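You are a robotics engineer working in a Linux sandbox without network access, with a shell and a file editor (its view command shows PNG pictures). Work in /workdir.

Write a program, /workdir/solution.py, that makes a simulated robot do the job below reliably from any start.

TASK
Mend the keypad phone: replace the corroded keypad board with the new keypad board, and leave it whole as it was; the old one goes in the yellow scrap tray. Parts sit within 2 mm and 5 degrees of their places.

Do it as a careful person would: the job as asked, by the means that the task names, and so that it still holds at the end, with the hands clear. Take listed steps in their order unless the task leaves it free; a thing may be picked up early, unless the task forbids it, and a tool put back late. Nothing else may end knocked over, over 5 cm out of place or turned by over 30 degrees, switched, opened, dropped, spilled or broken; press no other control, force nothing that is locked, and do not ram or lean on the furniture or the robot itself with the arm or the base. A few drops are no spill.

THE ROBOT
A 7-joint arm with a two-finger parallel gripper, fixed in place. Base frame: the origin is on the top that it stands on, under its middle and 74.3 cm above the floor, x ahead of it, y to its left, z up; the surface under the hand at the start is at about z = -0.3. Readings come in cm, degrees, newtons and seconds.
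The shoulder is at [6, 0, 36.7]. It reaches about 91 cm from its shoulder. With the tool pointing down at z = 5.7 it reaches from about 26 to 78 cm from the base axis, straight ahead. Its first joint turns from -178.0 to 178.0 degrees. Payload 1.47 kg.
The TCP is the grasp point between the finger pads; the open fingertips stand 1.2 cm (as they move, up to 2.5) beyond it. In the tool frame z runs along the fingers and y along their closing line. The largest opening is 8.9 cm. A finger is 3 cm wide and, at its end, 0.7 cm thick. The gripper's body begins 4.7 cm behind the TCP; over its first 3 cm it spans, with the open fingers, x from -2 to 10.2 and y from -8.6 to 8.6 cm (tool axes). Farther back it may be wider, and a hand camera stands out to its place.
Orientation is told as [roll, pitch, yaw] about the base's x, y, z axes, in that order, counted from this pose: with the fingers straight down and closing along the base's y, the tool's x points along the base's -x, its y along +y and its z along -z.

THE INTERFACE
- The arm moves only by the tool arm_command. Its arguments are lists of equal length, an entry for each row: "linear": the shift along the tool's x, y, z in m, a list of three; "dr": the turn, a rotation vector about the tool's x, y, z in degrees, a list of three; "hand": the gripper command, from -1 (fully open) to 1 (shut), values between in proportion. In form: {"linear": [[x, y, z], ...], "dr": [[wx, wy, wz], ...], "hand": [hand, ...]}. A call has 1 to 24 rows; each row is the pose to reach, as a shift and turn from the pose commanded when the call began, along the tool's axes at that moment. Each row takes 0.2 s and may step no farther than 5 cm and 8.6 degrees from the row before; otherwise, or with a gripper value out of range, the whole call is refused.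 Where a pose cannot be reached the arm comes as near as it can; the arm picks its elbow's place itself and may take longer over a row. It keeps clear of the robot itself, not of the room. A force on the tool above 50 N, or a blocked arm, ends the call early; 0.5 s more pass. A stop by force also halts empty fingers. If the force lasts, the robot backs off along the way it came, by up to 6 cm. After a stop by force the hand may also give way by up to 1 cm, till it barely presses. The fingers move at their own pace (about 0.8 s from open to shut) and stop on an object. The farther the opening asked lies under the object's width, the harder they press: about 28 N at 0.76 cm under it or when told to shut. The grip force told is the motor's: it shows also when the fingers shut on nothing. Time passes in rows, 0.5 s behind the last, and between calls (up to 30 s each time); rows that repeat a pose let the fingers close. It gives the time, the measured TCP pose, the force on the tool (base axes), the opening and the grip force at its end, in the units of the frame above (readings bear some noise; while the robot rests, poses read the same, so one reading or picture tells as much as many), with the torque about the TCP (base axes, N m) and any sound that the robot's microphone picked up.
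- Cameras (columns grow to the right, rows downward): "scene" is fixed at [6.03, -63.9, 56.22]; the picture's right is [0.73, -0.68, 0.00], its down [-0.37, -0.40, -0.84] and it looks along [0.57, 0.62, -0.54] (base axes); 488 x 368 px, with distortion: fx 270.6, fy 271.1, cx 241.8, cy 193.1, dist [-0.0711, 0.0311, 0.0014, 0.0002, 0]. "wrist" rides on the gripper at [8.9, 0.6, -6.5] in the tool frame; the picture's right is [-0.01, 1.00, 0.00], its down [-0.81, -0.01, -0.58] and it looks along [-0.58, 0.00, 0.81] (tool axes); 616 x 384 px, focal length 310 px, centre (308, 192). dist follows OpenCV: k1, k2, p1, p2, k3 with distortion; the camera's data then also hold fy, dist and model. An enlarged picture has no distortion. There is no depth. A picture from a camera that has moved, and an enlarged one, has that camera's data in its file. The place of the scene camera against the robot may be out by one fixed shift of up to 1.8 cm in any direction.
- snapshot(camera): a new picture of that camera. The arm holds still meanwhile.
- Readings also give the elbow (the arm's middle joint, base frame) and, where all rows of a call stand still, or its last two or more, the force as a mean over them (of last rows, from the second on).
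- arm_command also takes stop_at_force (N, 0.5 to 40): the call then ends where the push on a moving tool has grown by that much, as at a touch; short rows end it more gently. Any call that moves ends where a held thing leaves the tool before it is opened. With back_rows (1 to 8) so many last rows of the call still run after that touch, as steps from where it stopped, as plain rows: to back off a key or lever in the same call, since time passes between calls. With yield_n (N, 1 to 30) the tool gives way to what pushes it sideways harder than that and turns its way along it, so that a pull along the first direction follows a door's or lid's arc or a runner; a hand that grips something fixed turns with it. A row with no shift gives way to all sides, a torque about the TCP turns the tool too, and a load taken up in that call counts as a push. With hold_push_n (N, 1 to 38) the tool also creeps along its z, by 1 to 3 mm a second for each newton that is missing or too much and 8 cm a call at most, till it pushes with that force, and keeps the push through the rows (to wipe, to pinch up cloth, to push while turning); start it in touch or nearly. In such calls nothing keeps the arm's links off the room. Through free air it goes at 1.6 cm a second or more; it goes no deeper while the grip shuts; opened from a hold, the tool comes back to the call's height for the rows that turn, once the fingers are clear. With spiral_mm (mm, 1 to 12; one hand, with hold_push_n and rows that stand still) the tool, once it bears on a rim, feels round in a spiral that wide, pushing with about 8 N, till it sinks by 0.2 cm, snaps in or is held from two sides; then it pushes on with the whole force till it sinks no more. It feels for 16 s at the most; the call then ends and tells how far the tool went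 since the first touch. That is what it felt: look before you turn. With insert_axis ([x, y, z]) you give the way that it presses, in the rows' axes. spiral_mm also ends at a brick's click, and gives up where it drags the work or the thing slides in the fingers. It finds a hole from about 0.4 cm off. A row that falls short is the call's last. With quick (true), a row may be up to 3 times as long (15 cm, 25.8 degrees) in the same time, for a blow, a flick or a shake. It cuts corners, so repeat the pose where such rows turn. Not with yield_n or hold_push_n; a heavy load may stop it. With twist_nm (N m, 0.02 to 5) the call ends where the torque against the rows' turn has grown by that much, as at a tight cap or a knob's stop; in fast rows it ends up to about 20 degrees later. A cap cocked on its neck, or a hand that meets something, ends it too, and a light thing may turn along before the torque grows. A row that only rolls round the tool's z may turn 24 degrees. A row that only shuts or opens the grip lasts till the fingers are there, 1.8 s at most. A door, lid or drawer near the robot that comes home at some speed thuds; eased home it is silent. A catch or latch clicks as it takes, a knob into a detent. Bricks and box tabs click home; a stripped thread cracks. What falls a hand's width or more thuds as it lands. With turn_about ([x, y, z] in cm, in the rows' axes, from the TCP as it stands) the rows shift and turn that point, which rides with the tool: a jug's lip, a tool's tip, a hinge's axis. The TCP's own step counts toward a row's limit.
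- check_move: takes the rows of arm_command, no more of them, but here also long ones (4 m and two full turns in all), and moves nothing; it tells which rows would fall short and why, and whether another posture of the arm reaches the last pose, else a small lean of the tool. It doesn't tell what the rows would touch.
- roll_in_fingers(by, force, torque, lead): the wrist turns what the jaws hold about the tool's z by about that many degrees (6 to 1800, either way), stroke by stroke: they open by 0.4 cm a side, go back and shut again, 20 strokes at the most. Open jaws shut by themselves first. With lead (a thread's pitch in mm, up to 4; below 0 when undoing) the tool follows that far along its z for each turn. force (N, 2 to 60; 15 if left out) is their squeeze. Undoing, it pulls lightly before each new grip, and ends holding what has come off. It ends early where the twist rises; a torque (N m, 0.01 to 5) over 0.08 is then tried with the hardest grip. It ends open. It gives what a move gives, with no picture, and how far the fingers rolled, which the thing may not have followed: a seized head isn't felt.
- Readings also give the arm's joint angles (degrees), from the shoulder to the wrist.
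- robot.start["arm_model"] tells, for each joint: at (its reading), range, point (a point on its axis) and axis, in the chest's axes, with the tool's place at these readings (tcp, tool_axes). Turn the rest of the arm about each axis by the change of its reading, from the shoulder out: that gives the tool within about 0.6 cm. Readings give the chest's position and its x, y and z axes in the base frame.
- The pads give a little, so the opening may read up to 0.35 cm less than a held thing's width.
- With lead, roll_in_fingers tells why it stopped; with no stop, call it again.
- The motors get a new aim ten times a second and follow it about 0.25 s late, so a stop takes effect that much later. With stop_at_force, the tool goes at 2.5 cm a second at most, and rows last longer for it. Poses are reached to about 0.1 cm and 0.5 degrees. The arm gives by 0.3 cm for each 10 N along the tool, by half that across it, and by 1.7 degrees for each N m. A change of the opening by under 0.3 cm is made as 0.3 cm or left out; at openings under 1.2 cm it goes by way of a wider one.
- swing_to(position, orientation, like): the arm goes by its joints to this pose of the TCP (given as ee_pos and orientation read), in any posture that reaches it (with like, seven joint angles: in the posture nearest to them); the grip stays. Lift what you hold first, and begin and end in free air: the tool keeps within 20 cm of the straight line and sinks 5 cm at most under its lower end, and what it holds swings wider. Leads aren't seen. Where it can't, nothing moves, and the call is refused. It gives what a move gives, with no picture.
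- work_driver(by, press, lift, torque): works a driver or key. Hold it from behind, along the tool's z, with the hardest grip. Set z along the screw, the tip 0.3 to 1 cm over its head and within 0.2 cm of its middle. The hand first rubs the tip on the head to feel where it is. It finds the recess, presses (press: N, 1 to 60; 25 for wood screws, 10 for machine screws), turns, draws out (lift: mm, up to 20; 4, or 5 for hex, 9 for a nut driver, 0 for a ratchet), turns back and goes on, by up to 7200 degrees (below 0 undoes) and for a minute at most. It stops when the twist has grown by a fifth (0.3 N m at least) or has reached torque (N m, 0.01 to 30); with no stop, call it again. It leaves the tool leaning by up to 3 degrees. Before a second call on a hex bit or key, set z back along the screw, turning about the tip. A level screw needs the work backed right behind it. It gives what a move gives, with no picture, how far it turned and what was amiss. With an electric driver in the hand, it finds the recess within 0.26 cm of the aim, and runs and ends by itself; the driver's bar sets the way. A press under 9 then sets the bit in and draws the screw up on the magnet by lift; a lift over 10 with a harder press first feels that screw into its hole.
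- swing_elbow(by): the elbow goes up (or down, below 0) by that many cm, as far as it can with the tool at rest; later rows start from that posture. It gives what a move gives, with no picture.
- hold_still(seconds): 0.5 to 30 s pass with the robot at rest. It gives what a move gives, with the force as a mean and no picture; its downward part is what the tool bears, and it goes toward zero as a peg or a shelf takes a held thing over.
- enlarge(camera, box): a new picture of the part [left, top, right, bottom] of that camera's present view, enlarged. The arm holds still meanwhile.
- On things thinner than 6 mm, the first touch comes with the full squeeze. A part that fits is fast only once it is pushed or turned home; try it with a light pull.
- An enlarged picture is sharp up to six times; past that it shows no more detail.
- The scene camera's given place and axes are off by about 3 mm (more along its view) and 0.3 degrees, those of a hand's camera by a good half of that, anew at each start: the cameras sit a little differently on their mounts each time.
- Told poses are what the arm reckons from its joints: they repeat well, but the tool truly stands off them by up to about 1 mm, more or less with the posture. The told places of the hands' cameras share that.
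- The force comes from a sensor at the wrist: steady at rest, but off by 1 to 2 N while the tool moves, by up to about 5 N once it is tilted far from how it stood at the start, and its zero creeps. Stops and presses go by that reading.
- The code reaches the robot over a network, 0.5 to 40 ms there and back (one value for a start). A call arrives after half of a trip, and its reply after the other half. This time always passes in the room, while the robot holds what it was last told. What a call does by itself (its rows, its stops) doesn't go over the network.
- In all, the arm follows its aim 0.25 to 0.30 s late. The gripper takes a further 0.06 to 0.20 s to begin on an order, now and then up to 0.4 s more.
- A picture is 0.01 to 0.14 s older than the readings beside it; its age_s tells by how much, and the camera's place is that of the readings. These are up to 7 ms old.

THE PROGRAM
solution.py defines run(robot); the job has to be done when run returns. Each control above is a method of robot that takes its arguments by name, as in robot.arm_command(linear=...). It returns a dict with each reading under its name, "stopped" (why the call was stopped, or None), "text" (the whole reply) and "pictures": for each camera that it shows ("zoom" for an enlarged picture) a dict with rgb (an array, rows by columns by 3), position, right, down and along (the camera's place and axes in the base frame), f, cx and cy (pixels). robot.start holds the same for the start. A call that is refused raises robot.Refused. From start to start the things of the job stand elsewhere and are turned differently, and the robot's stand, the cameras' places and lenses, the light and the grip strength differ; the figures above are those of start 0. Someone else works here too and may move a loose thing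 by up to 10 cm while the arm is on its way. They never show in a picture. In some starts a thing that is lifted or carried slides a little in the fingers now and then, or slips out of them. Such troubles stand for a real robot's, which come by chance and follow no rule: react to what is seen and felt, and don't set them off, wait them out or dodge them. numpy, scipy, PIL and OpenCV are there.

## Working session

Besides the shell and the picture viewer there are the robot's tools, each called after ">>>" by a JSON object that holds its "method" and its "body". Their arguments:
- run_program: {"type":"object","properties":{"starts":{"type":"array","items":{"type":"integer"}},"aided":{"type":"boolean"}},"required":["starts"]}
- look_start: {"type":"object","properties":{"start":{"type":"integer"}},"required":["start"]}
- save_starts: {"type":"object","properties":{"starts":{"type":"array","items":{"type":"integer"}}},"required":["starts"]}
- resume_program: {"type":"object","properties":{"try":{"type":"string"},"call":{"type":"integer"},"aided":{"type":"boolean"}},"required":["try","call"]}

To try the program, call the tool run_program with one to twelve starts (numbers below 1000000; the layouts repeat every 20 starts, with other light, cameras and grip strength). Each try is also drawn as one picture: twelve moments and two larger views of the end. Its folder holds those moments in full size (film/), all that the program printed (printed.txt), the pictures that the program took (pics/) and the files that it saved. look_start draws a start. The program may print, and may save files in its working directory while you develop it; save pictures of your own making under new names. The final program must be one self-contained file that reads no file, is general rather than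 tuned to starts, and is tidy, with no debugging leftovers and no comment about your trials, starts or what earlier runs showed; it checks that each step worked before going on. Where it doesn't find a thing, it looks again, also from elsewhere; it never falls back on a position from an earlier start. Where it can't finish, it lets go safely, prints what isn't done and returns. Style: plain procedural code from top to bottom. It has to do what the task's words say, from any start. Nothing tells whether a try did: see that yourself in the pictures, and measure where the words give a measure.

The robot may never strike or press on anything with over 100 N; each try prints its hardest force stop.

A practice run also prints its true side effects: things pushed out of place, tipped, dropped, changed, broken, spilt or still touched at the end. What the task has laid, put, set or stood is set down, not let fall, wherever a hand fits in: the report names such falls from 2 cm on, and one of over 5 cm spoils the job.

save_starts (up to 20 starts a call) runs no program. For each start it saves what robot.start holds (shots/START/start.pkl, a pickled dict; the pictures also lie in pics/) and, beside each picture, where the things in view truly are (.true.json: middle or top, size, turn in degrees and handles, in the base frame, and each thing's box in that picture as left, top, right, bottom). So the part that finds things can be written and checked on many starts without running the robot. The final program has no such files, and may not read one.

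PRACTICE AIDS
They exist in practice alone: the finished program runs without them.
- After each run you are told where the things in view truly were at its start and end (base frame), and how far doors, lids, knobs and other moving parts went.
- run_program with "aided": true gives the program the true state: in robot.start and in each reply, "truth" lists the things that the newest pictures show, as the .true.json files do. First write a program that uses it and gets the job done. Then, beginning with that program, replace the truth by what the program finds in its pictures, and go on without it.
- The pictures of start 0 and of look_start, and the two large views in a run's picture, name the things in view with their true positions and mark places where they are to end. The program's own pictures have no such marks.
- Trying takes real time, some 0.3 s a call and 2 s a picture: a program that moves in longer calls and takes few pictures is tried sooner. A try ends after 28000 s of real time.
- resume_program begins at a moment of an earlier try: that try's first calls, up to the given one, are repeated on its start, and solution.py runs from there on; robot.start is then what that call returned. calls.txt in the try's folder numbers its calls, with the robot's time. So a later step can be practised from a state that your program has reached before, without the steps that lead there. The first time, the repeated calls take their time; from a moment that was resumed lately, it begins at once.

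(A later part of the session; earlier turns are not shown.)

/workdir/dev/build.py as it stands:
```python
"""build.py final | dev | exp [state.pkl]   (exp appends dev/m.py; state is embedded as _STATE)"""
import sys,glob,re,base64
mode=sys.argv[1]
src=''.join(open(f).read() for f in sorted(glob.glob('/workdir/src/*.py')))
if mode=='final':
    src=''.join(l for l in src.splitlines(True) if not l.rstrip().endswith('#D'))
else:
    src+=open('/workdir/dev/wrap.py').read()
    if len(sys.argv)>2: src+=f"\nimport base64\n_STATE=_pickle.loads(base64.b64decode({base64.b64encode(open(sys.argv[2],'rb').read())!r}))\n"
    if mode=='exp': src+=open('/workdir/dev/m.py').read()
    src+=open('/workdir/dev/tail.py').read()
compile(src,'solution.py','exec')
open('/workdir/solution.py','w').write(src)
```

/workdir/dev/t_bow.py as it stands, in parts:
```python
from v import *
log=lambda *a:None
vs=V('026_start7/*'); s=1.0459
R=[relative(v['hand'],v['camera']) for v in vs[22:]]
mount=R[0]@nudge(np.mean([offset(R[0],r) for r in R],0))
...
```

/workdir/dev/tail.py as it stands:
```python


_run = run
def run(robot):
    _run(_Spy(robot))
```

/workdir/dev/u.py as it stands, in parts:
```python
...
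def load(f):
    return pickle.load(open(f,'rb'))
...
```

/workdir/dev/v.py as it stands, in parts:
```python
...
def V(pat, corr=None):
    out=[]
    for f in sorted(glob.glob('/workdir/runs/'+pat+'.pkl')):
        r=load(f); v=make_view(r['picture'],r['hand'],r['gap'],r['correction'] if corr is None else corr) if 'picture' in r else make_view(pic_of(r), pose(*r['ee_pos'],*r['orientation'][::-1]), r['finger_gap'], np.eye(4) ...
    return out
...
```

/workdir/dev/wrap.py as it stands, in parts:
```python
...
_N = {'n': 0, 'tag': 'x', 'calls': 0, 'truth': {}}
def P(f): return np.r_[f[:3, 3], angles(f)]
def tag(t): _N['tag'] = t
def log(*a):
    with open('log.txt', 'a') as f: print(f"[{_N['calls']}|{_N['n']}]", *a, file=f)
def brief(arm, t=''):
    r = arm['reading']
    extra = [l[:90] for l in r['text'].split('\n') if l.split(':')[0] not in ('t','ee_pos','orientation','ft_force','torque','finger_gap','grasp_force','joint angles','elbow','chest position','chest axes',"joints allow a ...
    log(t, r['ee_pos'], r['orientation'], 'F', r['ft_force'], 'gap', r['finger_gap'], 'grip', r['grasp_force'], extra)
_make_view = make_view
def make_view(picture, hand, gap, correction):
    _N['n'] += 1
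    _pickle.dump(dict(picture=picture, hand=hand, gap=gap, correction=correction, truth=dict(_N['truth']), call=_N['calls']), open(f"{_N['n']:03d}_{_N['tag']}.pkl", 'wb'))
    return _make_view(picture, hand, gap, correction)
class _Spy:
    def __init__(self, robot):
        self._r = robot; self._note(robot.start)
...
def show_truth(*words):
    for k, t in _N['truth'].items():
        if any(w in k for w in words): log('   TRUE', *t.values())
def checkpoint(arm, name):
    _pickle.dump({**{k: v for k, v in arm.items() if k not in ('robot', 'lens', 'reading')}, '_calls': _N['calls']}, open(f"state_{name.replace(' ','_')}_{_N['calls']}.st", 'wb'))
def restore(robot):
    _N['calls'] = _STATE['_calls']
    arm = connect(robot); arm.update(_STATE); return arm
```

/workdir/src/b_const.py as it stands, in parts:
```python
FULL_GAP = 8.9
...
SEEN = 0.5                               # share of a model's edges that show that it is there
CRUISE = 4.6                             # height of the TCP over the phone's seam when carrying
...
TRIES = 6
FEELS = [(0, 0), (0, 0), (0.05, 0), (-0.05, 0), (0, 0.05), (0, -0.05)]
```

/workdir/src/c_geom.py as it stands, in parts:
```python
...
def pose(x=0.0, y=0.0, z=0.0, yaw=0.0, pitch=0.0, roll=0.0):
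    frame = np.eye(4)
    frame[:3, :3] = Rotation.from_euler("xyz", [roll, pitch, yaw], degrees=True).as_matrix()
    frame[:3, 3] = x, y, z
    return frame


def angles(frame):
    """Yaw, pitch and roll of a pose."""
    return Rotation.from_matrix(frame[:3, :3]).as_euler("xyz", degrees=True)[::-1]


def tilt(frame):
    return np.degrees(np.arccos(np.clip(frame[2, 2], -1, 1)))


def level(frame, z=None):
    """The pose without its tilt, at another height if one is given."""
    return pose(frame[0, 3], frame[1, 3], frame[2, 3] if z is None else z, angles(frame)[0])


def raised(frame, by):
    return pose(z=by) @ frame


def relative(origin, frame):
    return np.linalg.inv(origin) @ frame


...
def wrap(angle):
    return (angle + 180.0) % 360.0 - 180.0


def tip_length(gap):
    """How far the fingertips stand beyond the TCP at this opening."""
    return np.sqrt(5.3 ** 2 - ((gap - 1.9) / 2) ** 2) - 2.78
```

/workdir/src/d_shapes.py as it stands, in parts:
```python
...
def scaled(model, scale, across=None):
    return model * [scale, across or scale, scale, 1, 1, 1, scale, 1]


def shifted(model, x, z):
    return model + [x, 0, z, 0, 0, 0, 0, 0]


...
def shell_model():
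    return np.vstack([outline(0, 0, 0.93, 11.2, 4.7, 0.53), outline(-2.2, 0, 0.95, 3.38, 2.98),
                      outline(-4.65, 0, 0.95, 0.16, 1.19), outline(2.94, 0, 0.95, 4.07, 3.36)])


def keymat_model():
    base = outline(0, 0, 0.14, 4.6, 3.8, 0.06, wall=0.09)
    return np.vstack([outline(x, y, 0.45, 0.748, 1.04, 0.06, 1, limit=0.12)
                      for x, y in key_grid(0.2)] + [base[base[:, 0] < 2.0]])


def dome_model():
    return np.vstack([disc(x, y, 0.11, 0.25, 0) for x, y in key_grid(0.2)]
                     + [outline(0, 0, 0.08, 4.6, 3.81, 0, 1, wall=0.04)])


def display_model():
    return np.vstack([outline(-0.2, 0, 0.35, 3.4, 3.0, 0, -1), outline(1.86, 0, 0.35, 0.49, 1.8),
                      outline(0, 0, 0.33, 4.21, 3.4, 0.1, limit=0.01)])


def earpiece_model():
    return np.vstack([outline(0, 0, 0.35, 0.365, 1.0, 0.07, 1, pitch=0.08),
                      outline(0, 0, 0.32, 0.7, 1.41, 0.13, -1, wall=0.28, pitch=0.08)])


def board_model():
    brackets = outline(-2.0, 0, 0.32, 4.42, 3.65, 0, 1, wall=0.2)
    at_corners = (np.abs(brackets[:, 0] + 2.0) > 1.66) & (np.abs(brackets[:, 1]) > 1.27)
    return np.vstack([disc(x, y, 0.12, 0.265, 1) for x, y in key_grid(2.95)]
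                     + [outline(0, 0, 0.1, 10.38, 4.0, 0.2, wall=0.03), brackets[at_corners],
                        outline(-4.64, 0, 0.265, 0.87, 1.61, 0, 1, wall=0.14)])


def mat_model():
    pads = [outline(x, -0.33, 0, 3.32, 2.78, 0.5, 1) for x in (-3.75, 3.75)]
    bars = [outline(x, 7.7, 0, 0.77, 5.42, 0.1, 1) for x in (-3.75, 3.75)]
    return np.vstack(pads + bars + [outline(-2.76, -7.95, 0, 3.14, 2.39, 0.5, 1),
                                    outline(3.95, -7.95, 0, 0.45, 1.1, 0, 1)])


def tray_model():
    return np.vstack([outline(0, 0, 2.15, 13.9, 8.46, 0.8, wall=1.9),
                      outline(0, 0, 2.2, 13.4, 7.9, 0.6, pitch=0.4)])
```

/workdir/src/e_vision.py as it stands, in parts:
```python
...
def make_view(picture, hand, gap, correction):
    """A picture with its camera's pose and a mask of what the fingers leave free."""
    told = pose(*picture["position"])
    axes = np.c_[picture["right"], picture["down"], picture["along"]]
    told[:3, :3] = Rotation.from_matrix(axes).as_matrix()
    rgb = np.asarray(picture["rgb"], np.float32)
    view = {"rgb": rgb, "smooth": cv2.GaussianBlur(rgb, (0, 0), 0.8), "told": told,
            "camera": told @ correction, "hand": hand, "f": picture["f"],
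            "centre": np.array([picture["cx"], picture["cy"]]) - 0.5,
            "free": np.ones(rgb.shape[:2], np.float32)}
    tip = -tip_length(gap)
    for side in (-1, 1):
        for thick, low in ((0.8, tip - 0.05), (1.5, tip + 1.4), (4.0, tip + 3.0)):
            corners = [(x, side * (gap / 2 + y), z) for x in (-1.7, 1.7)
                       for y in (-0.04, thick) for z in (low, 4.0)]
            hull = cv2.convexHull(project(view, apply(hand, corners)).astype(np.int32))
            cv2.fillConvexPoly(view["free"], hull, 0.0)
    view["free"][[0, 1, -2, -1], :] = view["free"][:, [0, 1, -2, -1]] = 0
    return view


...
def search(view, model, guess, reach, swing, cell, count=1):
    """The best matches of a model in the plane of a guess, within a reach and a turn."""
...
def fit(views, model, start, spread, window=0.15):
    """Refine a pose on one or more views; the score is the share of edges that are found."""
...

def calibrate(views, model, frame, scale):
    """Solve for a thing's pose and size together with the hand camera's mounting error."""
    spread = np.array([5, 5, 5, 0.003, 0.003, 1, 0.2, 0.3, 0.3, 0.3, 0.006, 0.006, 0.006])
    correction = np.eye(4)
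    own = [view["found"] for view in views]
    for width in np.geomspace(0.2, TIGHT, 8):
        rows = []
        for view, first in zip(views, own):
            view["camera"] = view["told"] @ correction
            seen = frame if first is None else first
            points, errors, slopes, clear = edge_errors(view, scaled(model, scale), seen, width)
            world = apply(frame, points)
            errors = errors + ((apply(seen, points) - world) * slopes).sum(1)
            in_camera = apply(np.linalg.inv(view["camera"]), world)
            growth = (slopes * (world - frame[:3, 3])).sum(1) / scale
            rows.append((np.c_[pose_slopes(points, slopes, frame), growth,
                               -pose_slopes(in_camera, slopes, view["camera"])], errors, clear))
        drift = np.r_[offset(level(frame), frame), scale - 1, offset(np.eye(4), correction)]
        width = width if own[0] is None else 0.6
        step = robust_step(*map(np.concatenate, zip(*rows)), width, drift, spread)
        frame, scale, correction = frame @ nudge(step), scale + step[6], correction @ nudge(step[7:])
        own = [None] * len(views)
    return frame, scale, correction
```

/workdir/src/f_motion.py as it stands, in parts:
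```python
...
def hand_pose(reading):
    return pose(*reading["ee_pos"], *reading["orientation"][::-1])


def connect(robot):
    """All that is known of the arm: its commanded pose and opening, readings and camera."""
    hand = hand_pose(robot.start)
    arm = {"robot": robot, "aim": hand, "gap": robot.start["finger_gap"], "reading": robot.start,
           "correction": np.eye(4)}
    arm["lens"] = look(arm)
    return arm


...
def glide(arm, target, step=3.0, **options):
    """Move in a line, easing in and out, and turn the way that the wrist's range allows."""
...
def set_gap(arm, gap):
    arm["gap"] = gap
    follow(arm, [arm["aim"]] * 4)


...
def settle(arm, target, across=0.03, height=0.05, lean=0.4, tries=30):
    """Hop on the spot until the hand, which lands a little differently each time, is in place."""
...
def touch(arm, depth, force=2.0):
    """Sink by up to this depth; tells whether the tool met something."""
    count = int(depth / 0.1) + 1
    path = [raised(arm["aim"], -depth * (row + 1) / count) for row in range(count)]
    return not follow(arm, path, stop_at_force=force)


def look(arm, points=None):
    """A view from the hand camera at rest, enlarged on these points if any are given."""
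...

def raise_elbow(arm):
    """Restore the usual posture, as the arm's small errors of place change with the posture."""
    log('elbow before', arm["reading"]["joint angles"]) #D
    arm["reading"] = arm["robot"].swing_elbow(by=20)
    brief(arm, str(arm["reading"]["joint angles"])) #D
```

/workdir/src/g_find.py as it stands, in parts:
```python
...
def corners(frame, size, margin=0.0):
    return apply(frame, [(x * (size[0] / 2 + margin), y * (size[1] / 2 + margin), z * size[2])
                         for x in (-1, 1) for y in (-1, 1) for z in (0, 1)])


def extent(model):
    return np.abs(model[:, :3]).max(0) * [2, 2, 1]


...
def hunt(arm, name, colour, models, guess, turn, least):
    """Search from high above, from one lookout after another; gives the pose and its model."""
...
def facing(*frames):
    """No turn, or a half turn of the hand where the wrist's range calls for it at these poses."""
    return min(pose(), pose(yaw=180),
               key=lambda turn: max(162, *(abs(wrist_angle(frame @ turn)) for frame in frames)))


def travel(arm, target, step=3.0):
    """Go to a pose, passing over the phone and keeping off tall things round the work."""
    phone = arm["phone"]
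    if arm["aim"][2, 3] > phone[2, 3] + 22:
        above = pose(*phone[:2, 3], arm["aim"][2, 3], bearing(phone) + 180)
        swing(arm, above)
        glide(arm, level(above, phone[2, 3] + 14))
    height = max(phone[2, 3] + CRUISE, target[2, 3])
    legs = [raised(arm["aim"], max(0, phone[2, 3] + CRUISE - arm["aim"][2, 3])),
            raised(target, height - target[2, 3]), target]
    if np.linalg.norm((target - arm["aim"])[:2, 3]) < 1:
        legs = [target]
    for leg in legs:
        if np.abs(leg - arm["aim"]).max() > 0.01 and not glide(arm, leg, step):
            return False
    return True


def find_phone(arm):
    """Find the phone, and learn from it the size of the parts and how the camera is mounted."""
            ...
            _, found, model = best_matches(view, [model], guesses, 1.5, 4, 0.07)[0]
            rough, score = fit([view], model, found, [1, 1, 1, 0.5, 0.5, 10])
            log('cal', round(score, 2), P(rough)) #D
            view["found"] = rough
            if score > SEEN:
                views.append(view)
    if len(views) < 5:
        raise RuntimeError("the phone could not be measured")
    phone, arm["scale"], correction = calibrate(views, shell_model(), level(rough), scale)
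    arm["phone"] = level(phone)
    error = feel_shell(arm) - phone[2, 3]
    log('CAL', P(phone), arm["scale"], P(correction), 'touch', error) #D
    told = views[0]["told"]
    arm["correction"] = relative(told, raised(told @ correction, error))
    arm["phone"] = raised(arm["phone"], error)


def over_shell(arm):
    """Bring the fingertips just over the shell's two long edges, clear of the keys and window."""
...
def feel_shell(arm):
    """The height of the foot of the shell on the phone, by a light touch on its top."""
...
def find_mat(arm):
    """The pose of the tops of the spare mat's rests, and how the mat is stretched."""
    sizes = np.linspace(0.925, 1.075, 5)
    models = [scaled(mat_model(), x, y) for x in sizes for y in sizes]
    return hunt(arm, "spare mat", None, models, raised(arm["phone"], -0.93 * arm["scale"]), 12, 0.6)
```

```bash
cd /workdir; sed 's/  */ /g' runs/024_start7/log.txt | cut -c1-150 | tail -13 | grep -v measure;  sed 's/  */ /g' runs/023_start7/log.txt | cut -c1-150 | grep -E "grip \[|lift|corr" | head -8
```

```text
[354|12] settled 0.07 [53.73, 15.08, 5.12] [0.1, -11.1, -130.6] F [0.1, -0.5, 1.0] gap 2.11 grip 0.0 []
[355|12] grip [53.72, 15.07, 5.11] [0.1, -11.1, -130.6] F [0.0, -0.6, 1.1] gap 1.45 grip 27.6 []
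[356|12] lift [53.72, 15.09, 5.68] [0.1, -11.1, -130.6] F [0.0, -0.8, 1.1] gap 1.45 grip 28.1 []
[358|13] TRUE oblong earpiece [54.2, 15.5, 3.1] [0.7, 1.5, 0.4] -131.0 0 [2.9, 3.2]
[358|13] TRUE corroded keypad board [51.0, 11.9, 2.4] [10.9, 4.2, 0.5] -131.0 0 [2.1, 2.6]
[385|14] settled 0.04 [53.69, 15.09, 5.11] [0.0, -11.0, -131.3] F [0.5, -0.6, 0.7] gap 2.01 grip 0.0 []
[386|14] grip [53.72, 15.08, 5.07] [0.0, -11.0, -131.3] F [0.1, -0.2, 1.1] gap 1.45 grip 17.6 []
[387|14] lift [53.68, 15.09, 5.69] [0.0, -11.0, -131.3] F [0.0, -0.6, 0.8] gap 1.45 grip 18.1 []
[389|15] TRUE oblong earpiece [54.2, 15.6, 3.0] [0.7, 1.5, 0.4] -131.0 0 [2.9, 3.2]
[389|15] TRUE corroded keypad board [51.0, 12.0, 2.7] [10.9, 4.2, 0.5] -131.0 3 [2.1, 3.2]
[251|2] grip [53.72, 15.01, 5.0] [0.2, -9.6, -131.4] F [0.2, 0.3, 4.7] gap 1.49 grip 16.1 []
[252|2] lift [53.64, 14.99, 5.42] [0.2, -9.8, -131.4] F [0.7, 0.3, 0.7] gap 1.49 grip 16.5 []
[272|4] grip [53.72, 15.07, 5.11] [-0.1, -10.9, -131.4] F [0.0, -0.3, 1.0] gap 1.45 grip 28.0 []
[273|4] lift [53.72, 15.05, 5.67] [-0.1, -10.9, -131.4] F [0.3, -0.4, 0.9] gap 1.45 grip 28.0 []
[318|6] grip [53.66, 15.03, 4.99] [0.0, -9.6, -131.3] F [0.1, -0.3, 8.6] gap 1.45 grip 14.5 []
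[319|6] lift [53.58, 15.01, 5.17] [0.2, -9.7, -131.4] F [4.0, 0.2, 0.2] gap 1.45 grip 15.4 []
[354|8] grip [53.74, 15.06, 5.06] [0.0, -11.0, -131.3] F [0.1, -0.6, 0.8] gap 1.49 grip 14.9 []
[355|8] lift [53.73, 15.03, 5.63] [0.0, -11.0, -131.3] F [-0.1, -0.5, 0.7] gap 1.49 grip 14.5 []
```

```bash
cd /workdir && cat > src/d_table.py <<'E'


# Each part at its nominal size.
#   seat: its x and z on the board (in the phone for the board and the shell)
#   depth: how far it sinks past the tops of its guides
#   rest: its place on the spare mat
#   width, room, squeeze: between the gripped faces; how much wider and narrower the jaws go
#   grip: x and pitch of the fingertips; tips: their height over its foot, seated and loose
#   soft: it bends, so it takes only the lightest grip
#   witness: the part that shows whether the board comes up with it
PARTS = {
    "front shell": dict(model=shell_model(), size=(11.2, 4.7, 0.95), seat=(0, 0), depth=1.0,
                        rest=(0, 7.7, 0), width=4.7, room=1.1, squeeze=0.9, grip=(0, 0),
                        tips=(0.16, 0.16), soft=False, witness=None),
    "keymat": dict(model=keymat_model(), size=(4.6, 3.8, 0.5), seat=(2.75, 0.22), depth=0.3,
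                   rest=(-3.75, -0.33, 0), width=3.27, room=0.8, squeeze=0.06, grip=(0.2, 0),
                   tips=(0.2, 0.2), soft=True, witness="display"),
    "dome sheet": dict(model=dome_model(), size=(4.6, 3.8, 0.12), seat=(2.75, 0.12), depth=0.5,
                       rest=(3.75, -0.33, 0), width=3.8, room=0.7, squeeze=0.03, grip=(0, 0),
                       tips=(-0.12, -0.16), soft=True, witness="display"),
    "display": dict(model=display_model(), size=(4.2, 3.4, 0.35), seat=(-2.0, 0.12), depth=0.22,
                    rest=(-2.76, -7.95, 0), width=3.4, room=0.8, squeeze=0.2, grip=(0, 0),
                    tips=(0.07, 0.07), soft=False, witness="keypad board"),
    "earpiece": dict(model=earpiece_model(), size=(0.7, 1.4, 0.35), seat=(-4.64, 0.12), depth=0.2,
                     rest=(1.0, -5.0, -0.75), width=1.4, room=0.6, squeeze=0.15, grip=(1.15, -11),
                     tips=(0.445, 0.4), soft=False, witness="keypad board"),
    "keypad board": dict(model=board_model(), size=(10.4, 4.0, 0.3), seat=(0, 0.3), depth=0.45,
                         rest=None, width=4.0, room=0.7, squeeze=0.2, grip=(0, 0),
                         tips=(-0.18, -0.18), soft=False, witness=None),
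}
ON_BOARD = ["earpiece", "display", "dome sheet", "keymat"]
E
cat > src/h_handle.py <<'E'


# ---------------------------------------------------------------- looking at parts

def sized_parts(scale):
    """The table of parts at the size that they have here."""
    return {name: dict(part, name=name, model=scaled(part["model"], scale),
                       width=part["width"] * scale, size=np.multiply(part["size"], scale),
                       seat=pose(part["seat"][0] * scale, 0, part["seat"][1] * scale))
            for name, part in PARTS.items()}


def apart(part, frame, other):
    """How far the corners of a part lie apart at two poses, sideways and in height."""
    change = corners(relative(frame, other), part["size"]) - corners(pose(), part["size"])
    return np.hypot(change[:, 0], change[:, 1]).max(), np.abs(change[:, 2]).max()


def measure(views, part, guess, reach, bows=(0,)):
    """A part's pose near a guess, and its score. What the views cannot tell is kept as guessed."""
    cell = 0.03 if part["size"][0] < 6 else 0.05
    spread = [1, 1, 1e-3 if len(views) == 1 else 0.5, 0.01, 0.01, 10]
    matches = []
    for model in (bowed(part["model"], bow) for bow in bows):
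        for _, frame in search(views[-1], model, guess, reach, 8, cell, 2):
            matches.append((*fit(views, model, frame, spread), model))
    plain, plain_score, model = max(matches, key=lambda match: match[1])
    free, free_score = fit(views, model, plain, [1, 1, 0.5, 8, 8, 10])
    log('  measure', part['name'], len(views), P(relative(guess, plain))[:4], round(plain_score, 2), 'free', P(relative(guess, free)), round(free_score, 2), 'bow', round((model - part['model']).max(), 2)) #D
    differs = apart(part, plain, free)[1] > 0.1 or tilt(relative(plain, free)) > 4.5
    if differs and free_score > plain_score + (0.06 if part["size"][0] > 2 else 0.12):
        return free, free_score
    return plain, plain_score


def inspect(arm, part, guess):
    """Look closely, from three places, at where a part is thought to lie."""
    tag(part['name'].split()[-1] + '_insp') #D
    over = level(guess, max(guess[2, 3] + 5.5, arm["phone"][2, 3] + CRUISE)) @ facing(guess)
    inward = -np.sign(relative(arm["phone"], over)[1, 3] + 3)
    aside = pose(*(5 * inward * arm["phone"][:3, 1])) @ over
    views = []
    for hand in (over, aside, over @ pose(x=4)):
        travel(arm, hand)
        views.append(look(arm, corners(guess, part["size"], 0.8)))
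    return measure(views, part, guess, 0.8)


def glance(arm, part, guess, bows=(0,)):
    """A part's pose and score near a guess, as seen from where the hand is."""
    return measure([look(arm, corners(guess, part["size"], 0.8))], part, guess, 0.5, bows)


def in_hand(arm, part, held):
    """How a part sits between the jaws, given how it should; None if it is not there."""
    bows = np.arange(0, 0.26, 0.05) if part["soft"] else (0,)
    frame, score = glance(arm, part, hand_pose(arm["reading"]) @ held, bows)
    seen = relative(hand_pose(arm["reading"]), frame)
    yaw, pitch, _ = angles(seen)
    return pose(seen[0, 3], 0, seen[2, 3], 180 * round(yaw / 180), pitch) if score > SEEN else None


# ---------------------------------------------------------------- moving parts

def rehearse_grip(arm, wide, narrow):
    """The jaws stop in steps that shift with each full opening: find steps that suit a soft part."""
    for attempt in range(20):
        set_gap(arm, wide)
        set_gap(arm, narrow)
        if abs(arm["reading"]["finger_gap"] - narrow) < 0.018 + 0.001 * attempt:
            break
        set_gap(arm, FULL_GAP - 0.13 * attempt)
    log('  rehearsed', attempt, round(narrow, 3), arm["reading"]["finger_gap"]) #D


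def let_go(arm, part):
    set_gap(arm, part["width"] + 0.4)
    glide(arm, raised(arm["aim"], 1.5), 0.4)


def lift_alone(arm, witness):
    """Lift a gripped part off its guides; tells whether the witness stayed where it lay."""
    before, first_score = glance(arm, witness, witness["at"])
    for _ in range(2):
        glide(arm, raised(arm["aim"], 0.33), 0.1)
        after, score = glance(arm, witness, before)
        if score < 0.7 * first_score or apart(witness, before, after)[1] > 0.15:
            log('  BOARD CAME UP'); show_truth('keypad board') #D
            return False
    return True


def pick(arm, part, turn, attempt):
    """Grip a part and lift it clear; gives its pose in the hand, or None if that failed."""
    tag(part['name'].split()[-1] + '_pick') #D
    seated = np.linalg.norm((part["at"] - arm["phone"])[:3, 3]) < 6
    wide, narrow = part["width"] + part["room"], part["width"] - part["squeeze"]
    height = part["tips"][0 if seated else 1] + (0, -0.03, 0.03)[attempt % 3]
    x, pitch = part["grip"]
    hand = part["at"] @ pose(x, 0, height, 0, pitch) @ pose(z=tip_length(part["width"])) @ turn
    travel(arm, raised(hand, 1.5))
    if part["soft"]:
        rehearse_grip(arm, wide, narrow)
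    set_gap(arm, wide)
    settle(arm, raised(hand, 0.8), 0.05, 0.1)
    settle(arm, hand, 0.025, 0.02, 0.2)
    log('   miss', P(relative(hand, hand_pose(arm['reading']))), arm['reading']['joint angles']) #D
    set_gap(arm, narrow)
    brief(arm, 'grip') #D
    held = relative(hand_pose(arm["reading"]), part["at"])
    if not (seated and part["witness"]) or lift_alone(arm, arm["parts"][part["witness"]]):
        glide(arm, raised(hand, 1.5), 0.2)
        held = in_hand(arm, part, held)
        brief(arm, 'up'); show_truth(part['name']) #D
        if held is not None:
            return held
    log('  PICK FAILED') #D
    touch(arm, arm["aim"][2, 3] - hand[2, 3], 1.5)
    let_go(arm, part)
    return None


def put(arm, part, held, target, snug):
    """Set a held part down and let it go. In a snug seat, feel about until it goes all the way."""
    tag(part['name'].split()[-1] + '_put') #D
    hover = part["depth"] + 0.15
    for shift in FEELS:
        travel(arm, raised(target @ np.linalg.inv(held), hover + 0.4), 1.5)
        seen = in_hand(arm, part, held)
        held = held if seen is None else seen
        if seen is None: log('  LOST'); show_truth(part['name']) #D
        settle(arm, raised(target @ pose(*shift) @ np.linalg.inv(held), hover), 0.02 if snug else 0.1)
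        log('   hover', P(relative(target, hand_pose(arm['reading']) @ held)), arm['reading']['joint angles']) #D
        touch(arm, hover + (0.08 if part["soft"] else 0.4), 1.5)
        brief(arm, 'down') #D
        rest(arm)
        height = relative(target, hand_pose(arm["reading"]) @ held)[2, 3]
        log('   at', P(relative(target, hand_pose(arm["reading"]) @ held))) #D
        if seen is None or not snug or height < part["depth"] / 2:
            break
    let_go(arm, part)
    part["at"] = target


def transfer(arm, name, target, tolerance):
    """Move a part to a pose, trying again until it is seen to lie there."""
    part = arm["parts"][name]
    for attempt in range(TRIES):
        frame, score = inspect(arm, part, part["at"])
        log('TRANSFER', name, attempt, P(relative(target, frame)), round(score, 2)); show_truth(name) #D
        if score < SEEN:
            raise RuntimeError(f"the {name} was not found")
        part["at"] = frame
        if max(apart(part, target, frame)) < tolerance and tilt(frame) < 3:
            return
        held = pick(arm, part, facing(frame, target), attempt)
        if held is not None:
            put(arm, part, held, target, tolerance < 0.55)
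    raise RuntimeError(f"the {name} could not be put in its place")
E
cat > src/i_run.py <<'E'


# ---------------------------------------------------------------- the job

def press_shell(arm):
    top = over_shell(arm)
    for force in (3, 38):
        touch(arm, 3.0, force)
        brief(arm, 'press') #D
        rest(arm)
        log('   height', arm["reading"]["ee_pos"][2] - top - arm['phone'][2, 3]) #D
    glide(arm, raised(arm["aim"], 2))
    log('SHELL', feel_shell(arm) - arm["phone"][2, 3]) #D
    log('SHELL', P(relative(arm['phone'], inspect(arm, arm['parts']['front shell'], arm['phone'])[0]))) #D


def mend(arm):
    find_phone(arm)
    phone, scale = arm["phone"], arm["scale"]
    parts = arm["parts"] = sized_parts(scale)
    shell, board = parts["front shell"], parts["keypad board"]
    mat, mat_edges = find_mat(arm)
    stretch = np.r_[extent(mat_edges)[:2] / extent(mat_model())[:2], 1]
    tray, _ = hunt(arm, "scrap tray", "yellow", [scaled(tray_model(), scale)],
                   raised(phone, -2.1 * scale), 90, 0.6)
    new_board, _ = hunt(arm, "new board", "green", [board["model"]], raised(phone, -scale), 180, 0.6)
    shell["at"], board["at"] = phone, phone @ board["seat"]
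    for name in ON_BOARD:
        parts[name]["at"] = board["at"] @ parts[name]["seat"]

    for name in ["front shell"] + ON_BOARD[::-1]:
        transfer(arm, name, mat @ pose(*(parts[name]["rest"] * stretch)), 0.6)
        mat = level(mat, shell["at"][2, 3])
    transfer(arm, "keypad board", raised(tray, 0.4) @ facing(tray) @ facing(phone), 1.0)
    board["at"] = new_board
    transfer(arm, "keypad board", phone @ board["seat"], 0.15)
    checkpoint(arm, 'in new') #D
    for name in ON_BOARD:
        board["at"] = inspect(arm, board, board["at"])[0]
        transfer(arm, name, board["at"] @ parts[name]["seat"], 0.15)
        checkpoint(arm, 'in ' + name) #D
    transfer(arm, "front shell", phone, 0.5)
    checkpoint(arm, 'in shell') #D
    press_shell(arm)


def run(robot):
    arm = connect(robot)
    try:
        mend(arm)
        print("The phone is mended and the corroded board is in the scrap tray.")
    except RuntimeError as problem:
        print(f"Not done: {problem}.")
    glide(arm, raised(arm["aim"], 15))
E
python - <<'E'
def sub(p,*pairs):
    s=open(p).read()
    for a,b in pairs:
        assert a in s,(p,a); s=s.replace(a,b)
    open(p,'w').write(s)
sub('/workdir/src/d_shapes.py',('''def shifted(model, x, z):
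    return model + [x, 0, z, 0, 0, 0, 0, 0]
''','''def bowed(model, rise):
    """The model arched across its width, as a soft part is in the jaws."""
    arch = rise * np.cos(np.pi / 2 * model[:, 1] / model[:, 1].max())
    return model + np.outer(arch, [0, 0, 1, 0, 0, 0, 0, 0])
'''))
sub('/workdir/src/e_vision.py',('''def make_view(picture, hand, gap, correction):
    """A picture with its camera's pose and a mask of what the fingers leave free."""
    told = pose(*picture["position"])
    axes = np.c_[picture["right"], picture["down"], picture["along"]]
    told[:3, :3] = Rotation.from_matrix(axes).as_matrix()
''','''def camera_pose(picture):
    frame = pose(*picture["position"])
    axes = np.c_[picture["right"], picture["down"], picture["along"]]
    frame[:3, :3] = Rotation.from_matrix(axes).as_matrix()
    return frame


def make_view(picture, hand, gap, mount):
    """A picture with its camera's pose and a mask of what the fingers leave free."""
'''),('''0.8), "told": told,
            "camera": told @ correction, "hand"''','''0.8),
            "camera": hand @ mount, "hand"'''),
('def calibrate(views, model, frame, scale):','def calibrate(views, model, frame, scale, mount):'),
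("together with the hand camera's mounting error","together with the camera's pose on the hand"),
('view["told"] @ correction','view["hand"] @ mount @ correction'),('return frame, scale, correction','return frame, scale, mount @ correction'))
sub('/workdir/src/f_motion.py',('"correction": np.eye(4)}','"mount": relative(hand, camera_pose(robot.start["pictures"]["wrist"]))}'),('arm["correction"]','arm["mount"]'))
s=open('/workdir/src/f_motion.py').read(); open('/workdir/src/f_motion.py','w').write(s[:s.index('\n\ndef raise_elbow')])
sub('/workdir/src/g_find.py',('phone, arm["scale"], correction = calibrate(views, shell_model(), level(rough), scale)','phone, arm["scale"], mount = calibrate(views, shell_model(), level(rough), scale, arm["mount"])'),
('P(correction)','P(relative(arm["mount"], mount))'),('''    told = views[0]["told"]
    arm["correction"] = relative(told, raised(told @ correction, error))
''','''    arm["mount"] = raised(mount, error)
'''),('and not glide(arm, leg, step):','and not (glide(arm, leg, step) or glide(arm, leg, step)):'))
sub('/workdir/dev/wrap.py',('correction','mount'),("if k not in ('robot', 'lens', 'reading')}","if k not in ('robot', 'lens', 'reading', 'parts')}, '_at': {k: p.get('at') for k, p in arm.get('parts', {}).items()}"),
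("arm = connect(robot); arm.update(_STATE); return arm","""robot.start['pictures'] = robot.snapshot(camera='wrist')['pictures']
    arm = connect(robot); arm.update(_STATE); arm['parts'] = sized_parts(arm['scale'])
    for k, f in _STATE['_at'].items(): arm['parts'][k]['at'] = f
    return arm"""),("l[:90]","l[:50]"))
open('/workdir/dev/sub.py','w').write('''def sub(p,*pairs):
    p='/workdir/'+p; s=open(p).read()
    for a,b in pairs:
        assert a in s,(p,a); s=s.replace(a,b)
    open(p,'w').write(s)
''')
s=open('/workdir/dev/v.py').read()
a=s.index("        r=load(f); v=make_view"); b=s.index("; v['name']")
s=s[:a]+"        r=load(f); v=make_view(r['picture'],r['hand'],r['gap'],r['mount'] if 'mount' in r else relative(r['hand'],camera_pose(r['picture']))@r['correction'])"+s[b:]
s+="log=lambda *a:None\ntag=log\n"
open('/workdir/dev/v.py','w').write(s)
E
python dev/build.py dev
```

```text
(no output)
```

>>> {"method": "run_program", "body": {"starts": [7], "aided": true}}

```text
start 7: the program ran to its end; ended at 503 s after 421 calls; force stops 0; side effects: none; picture: runs/027_start7/film.png
truly, at the start (base frame, cm): new keypad board middle [39.9, -6.3, 1.0], turned -127.0 degrees; rubber keymat middle [49.1, 9.8, 2.6], turned -132.0 degrees; red front shell middle [51.0, 11.9, 2.3], turned -132.0 degrees; yellow scrap tray top [34.5, 15.0, 0.0], turned 180.0 degrees; yellow scrap tray middle [34.5, 15.0, 0.8], turned 180.0 degrees; circuit board mat middle [42.9, -8.5, 0.2], turned -127.0 degrees; spare parts mat middle [64.4, 25.5, 0.2], turned -132.0 degrees; keypad phone leaflet middle [72.0, -6.0, 13.6], turned -131.0 degrees
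truly, at the end (base frame, cm): new keypad board middle [39.9, -6.3, 1.0], turned -127.0 degrees; oblong earpiece middle [54.2, 15.6, 2.4], turned -132.0 degrees; small display middle [52.3, 13.5, 2.4], turned -132.0 degrees; white dome sheet middle [61.7, 23.1, 0.9], turned -131.0 degrees; rubber keymat middle [66.3, 28.3, 1.1], turned -131.0 degrees; red front shell middle [70.1, 20.4, 1.3], turned -132.0 degrees; corroded keypad board middle [50.9, 11.9, 2.4], turned -132.0 degrees; yellow scrap tray top [34.5, 15.0, 0.0], turned 180.0 degrees; spare parts mat middle [64.4, 25.5, 0.2], turned -132.0 degrees; camera bezel middle [73.7, 36.6, 0.9], turned -132.0 degrees; copper heat plate middle [78.3, 32.2, 0.9], turned -132.0 degrees; loudspeaker box middle [77.1, 40.4, 1.0], turned -132.0 degrees; narrow cover plate middle [81.3, 35.5, 0.9], turned -132.0 degrees; small parts mat middle [77.3, 40.0, 0.2], turned -132.0 degrees; link ribbon middle [86.0, 32.3, 1.0], turned -132.0 degrees; keypad phone leaflet middle [72.0, -6.0, 13.6], turned -131.0 degrees
Not done: the dome sheet could not be put in its place.
```

```bash
cd /workdir && cat > dev/L <<'E'
#!/bin/bash
# L RUN [grep pattern]
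sed 's/stopped in row.*asked.*/STOP/; s/  */ /g; s/\[ /[/g; s/ \]/]/g; s/\([ \[-]\)0\./\1./g' /workdir/runs/$1/log.txt | cut -c1-170 | grep -E "${2:-.}"
E
chmod +x dev/L; dev/L 027_start7 | sed -n '/TRANSFER dome sheet 0/,$p' | grep -v "measure display"
```

```text
[178|43] TRANSFER dome sheet 0 [18.401 -.73 1.359 .114 -. -.] .79
[178|43] TRUE white dome sheet [49.0, 9.8, 2.3] [4.8, 4.0, .1] -131.0 0 [2.2, 2.3]
[185|43] rehearsed 1 3.941 3.93
[192|43] miss [.003 .024 .002 -.041 .1 .1] [8.0, 29.6, 3.9, 133.4, -6.8, 17.0, -30.6]
[193|43] grip [49.02, 9.8, 4.62] [.2, .1, -130.9] F [-.5, -.6, 3.3] gap 3.93 grip 1.1 []
[204|47] measure dome sheet 1 [-.332 -.174 . -.207] .29 free [-.202 -.135 -.1 .581 1.874 -2.088] .28 bow .05
[204|47] up [48.97, 9.8, 5.98] [.1, .1, -131.0] F [.0, -.4, .3] gap 3.93 grip .1 []
[204|47] TRUE white dome sheet [49.0, 9.8, 2.3] [4.8, 4.0, .1] -131.0 0 [2.2, 2.3]
[204|47] PICK FAILED
[216|50] measure dome sheet 3 [.005 .009 .027 .632] .76 free [.005 .008 .033 .649 .384 .064] .78 bow .0
[216|50] TRANSFER dome sheet 1 [18.407 -.721 1.386 .746 . .] .76
[216|50] TRUE white dome sheet [49.0, 9.8, 2.3] [4.8, 4.0, .1] -131.0 0 [2.2, 2.3]
[220|50] rehearsed 0 3.941 3.93
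[234|50] miss [-.008 .023 .015 -.174 -. .1] [7.6, 29.6, 4.3, 133.4, -7.4, 17.1, -30.6]
[235|50] grip [49.03, 9.81, 4.6] [.1, .1, -131.0] F [-.3, -.2, 3.2] gap 3.93 grip .5 []
[246|54] measure dome sheet 1 [-.483 .271 -. -.249] .32 free [-.653 .28 .126 -.365 .206 2.366] .36 bow .1
[246|54] up [48.97, 9.82, 5.98] [.1, .1, -131.0] F [.0, -.2, .5] gap 3.93 grip .1 []
[246|54] TRUE white dome sheet [49.0, 9.8, 2.3] [4.8, 4.0, .1] -131.0 0 [2.2, 2.3]
[246|54] PICK FAILED
[258|57] measure dome sheet 3 [-.024 .007 .002 -.152] .69 free [-.027 .008 .007 -.213 -.025 -.479] .7 bow .0
[258|57] TRANSFER dome sheet 2 [18.382 -.714 1.388 .593 . -.] .69
[258|57] TRUE white dome sheet [49.0, 9.8, 2.3] [4.8, 4.0, .1] -131.0 0 [2.2, 2.3]
[262|57] rehearsed 0 3.941 3.93
[283|57] miss [.017 .029 .013 -.121 -. .1] [7.2, 29.6, 4.6, 133.3, -7.9, 17.3, -30.2]
[284|57] grip [49.05, 9.8, 4.61] [.1, .0, -130.5] F [-.6, -.3, 3.2] gap 3.93 grip .3 []
[295|61] measure dome sheet 1 [-.542 .277 . .597] .3 free [-.669 .29 .113 .308 1.539 .61] .33 bow .25
[295|61] up [49.0, 9.78, 5.96] [.0, -.1, -130.6] F [-.2, -.3, .5] gap 3.93 grip .0 []
[295|61] TRUE white dome sheet [49.1, 9.8, 2.3] [4.8, 4.0, .1] -131.0 0 [2.2, 2.3]
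[295|61] PICK FAILED
[307|64] measure dome sheet 3 [-.048 .041 .019 .474] .74 free [-.047 .04 .025 .518 .389 -.016] .75 bow .0
[307|64] TRANSFER dome sheet 3 [18.334 -.673 1.407 1.068 . -.] .74
[307|64] TRUE white dome sheet [49.1, 9.8, 2.3] [4.8, 4.0, .1] -131.0 0 [2.2, 2.3]
[311|64] rehearsed 0 3.941 3.93
[320|64] miss [.015 -.016 -.006 .005 -.1 .] [6.8, 29.7, 5.0, 133.1, -8.4, 17.6, -30.3]
[321|64] grip [49.09, 9.83, 4.63] [.0, -.1, -130.6] F [1.2, -.5, 3.2] gap 3.93 grip .3 []
[332|68] measure dome sheet 1 [-.377 .161 . -1.556] .32 free [-.498 .167 .103 -2.082 2.022 2.054] .31 bow .0
[332|68] up [49.03, 9.8, 6.03] [.0, -.1, -130.5] F [.1, -.3, .6] gap 3.93 grip .2 []
[332|68] TRUE white dome sheet [49.0, 9.8, 2.3] [4.8, 4.0, .1] -132.0 0 [2.2, 2.3]
[332|68] PICK FAILED
[344|71] measure dome sheet 3 [.055 -.099 -.038 -1.809] .77 free [.055 -.099 -.038 -1.768 .056 .152] .77 bow .0
[344|71] TRANSFER dome sheet 4 [18.391 -.772 1.369 -.741 . -.] .77
[344|71] TRUE white dome sheet [49.0, 9.8, 2.3] [4.8, 4.0, .1] -132.0 0 [2.2, 2.3]
[348|71] rehearsed 0 3.941 3.93
[356|71] miss [-.011 .003 .003 .113 .1 .] [6.7, 29.7, 5.0, 133.3, -8.2, 17.2, -28.8]
[357|71] grip [49.04, 9.87, 4.6] [.1, .1, -132.3] F [-.3, -.6, 3.9] gap 3.93 grip .5 []
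[368|75] measure dome sheet 1 [-.522 .272 . .1] .3 free [-.726 .309 .22 -.045 1.156 -.536] .35 bow .0
[368|75] up [48.94, 9.82, 5.91] [.0, .1, -132.2] F [-.1, -.2, .9] gap 3.93 grip .1 []
[368|75] TRUE white dome sheet [49.0, 9.8, 2.3] [4.8, 4.0, .1] -132.0 0 [2.2, 2.3]
[368|75] PICK FAILED
[380|78] measure dome sheet 3 [-.008 .05 .005 .24] .79 free [-.009 .05 .009 .228 .149 -.148] .8 bow .0
[380|78] TRANSFER dome sheet 5 [18.383 -.722 1.374 -.501 . -.] .79
[380|78] TRUE white dome sheet [49.0, 9.8, 2.3] [4.8, 4.0, .1] -132.0 0 [2.2, 2.3]
[384|78] rehearsed 0 3.941 3.93
[398|78] miss [.014 .009 -.003 -.126 .1 .] [6.4, 29.7, 5.2, 133.3, -8.6, 17.3, -28.6]
[399|78] grip [49.06, 9.79, 4.59] [.0, .1, -132.3] F [.9, -.6, 3.4] gap 3.96 grip .9 []
[410|82] measure dome sheet 1 [.007 .076 -. .253] .74 free [-.005 .072 .019 -.118 -.192 -1.234] .87 bow .15
[410|82] up [49.0, 9.77, 5.96] [.0, .1, -132.2] F [.1, -.5, .6] gap 3.96 grip .4 []
[410|82] TRUE white dome sheet [49.0, 9.8, 3.7] [4.8, 4.0, .1] -132.0 1 [3.6, 3.9]
[415|83] measure dome sheet 1 [.05 -.018 . .532] .67 free [.001 -.025 .061 .078 -.135 -1.799] .88 bow .15
[416|83] hover [-.035 -.039 .665 -.228 -.235 .] [17.0, 50.9, 6.4, 92.3, -8.2, 37.2, -20.6]
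[417|83] down [61.73, 23.11, 3.16] [.0, .0, -131.8] F [.4, -.4, .8] gap 3.96 grip .7 []
[418|83] at [.038 -.015 -.035 -.228 -.235 .]
```

```bash
cd /workdir && python - <<'E'
import sys; sys.path.insert(0,'dev')
from sub import sub
sub('src/h_handle.py',('''    part = arm["parts"][name]
    for attempt''','''    part = arm["parts"][name]
    checkpoint(arm, name) #D
    for attempt'''))
E
cat > dev/m.py <<'E'

_transfer = transfer
def transfer(arm, name, target, tolerance):
    if name == 'dome sheet':
        checkpoint(arm, name); experiment(arm); raise RuntimeError('experiment over')
    _transfer(arm, name, target, tolerance)

def experiment(arm):
    rng = np.random.default_rng(1)
    part = arm['parts']['dome sheet']; disp = arm['parts']['display']; tag('exp')
    seat = part['at']
    for pitch in (0, 30, 50):
      for k in range(24):
        sq = rng.uniform(0.0, .10); tipz = rng.uniform(-.16, -.04) 
        wide, narrow = part['width'] + .7, part['width'] - sq
        G = lambda f: f @ pose(0.05 if pitch else 1.55, 0, tipz, 0, pitch) @ pose(-1.5, 0, tip_length(part['width']))
        travel(arm, raised(G(seat), 1.2))
        set_gap(arm, 8.9 - rng.uniform(0, 1)); set_gap(arm, wide); set_gap(arm, narrow); free = arm['reading']['finger_gap']; set_gap(arm, wide)
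        d, q = glance(arm, part, seat)
        hand = G(level(d, seat[2, 3]))
        settle(arm, hand, .025, .02, .2); m = P(relative(hand, hand_pose(arm['reading'])))
        set_gap(arm, narrow); r1 = arm['reading']
        glide(arm, raised(hand, 0.35 - tipz - .05), .1); r2 = arm['reading']
        look(arm, corners(seat, (9, 4, .5), .5)); T = _N['truth']
        log('EXP', pitch, round(part['width'] - free, 3), round(tipz, 3), round(tipz + r1['ee_pos'][2] - hand[2, 3], 3), r1['ft_force'][2], r1['finger_gap'], r1['grasp_force'], r2['grasp_force'], P(relative(seat, d))[[1, 3]], round(q, 2), T['white dome sheet']['foot_top_z'], T['corroded keypad board']['foot_top_z'], T['small display']['foot_top_z'])
        glide(arm, raised(hand, .12), .2); set_gap(arm, wide)
E
python dev/build.py exp
```

```text
(no output)
```

>>> {"method": "run_program", "body": {"starts": [7], "aided": true}}

```text
start 7: the program ran to its end; ended at 2005 s after 1699 calls; force stops 1, the hardest at 50 N; side effects: none; picture: runs/028_start7/film.png
truly, at the start (base frame, cm): new keypad board middle [39.9, -6.3, 1.0], turned -127.0 degrees; rubber keymat middle [49.1, 9.8, 2.6], turned -132.0 degrees; red front shell middle [51.0, 11.9, 2.3], turned -132.0 degrees; yellow scrap tray top [34.5, 15.0, 0.0], turned 180.0 degrees; yellow scrap tray middle [34.5, 15.0, 0.8], turned 180.0 degrees; circuit board mat middle [42.9, -8.5, 0.2], turned -127.0 degrees; spare parts mat middle [64.4, 25.5, 0.2], turned -132.0 degrees; keypad phone leaflet middle [72.0, -6.0, 13.6], turned -131.0 degrees
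truly, at the end (base frame, cm): new keypad board middle [39.9, -6.3, 1.0], turned -127.0 degrees; oblong earpiece middle [54.3, 15.4, 2.6], turned -131.0 degrees; small display middle [52.4, 13.4, 2.6], turned -131.0 degrees; white dome sheet middle [48.3, 8.8, 2.6], turned -138.0 degrees; rubber keymat middle [66.4, 28.3, 1.1], turned -132.0 degrees; red front shell middle [70.1, 20.3, 1.3], turned -132.0 degrees; corroded keypad board middle [51.1, 11.8, 2.5], turned -131.0 degrees; yellow scrap tray top [34.5, 15.0, 0.0], turned 180.0 degrees; yellow scrap tray middle [34.5, 15.0, 0.8], turned 180.0 degrees; circuit board mat middle [42.9, -8.5, 0.2], turned -127.0 degrees; keypad phone leaflet middle [72.0, -6.0, 13.6], turned -131.0 degrees; spare parts mat middle [64.4, 25.5, 0.2], turned -132.0 degrees; camera bezel middle [73.7, 36.6, 0.9], turned -132.0 degrees; copper heat plate middle [78.3, 32.2, 0.9], turned -132.0 degrees
Not done: experiment over.
```

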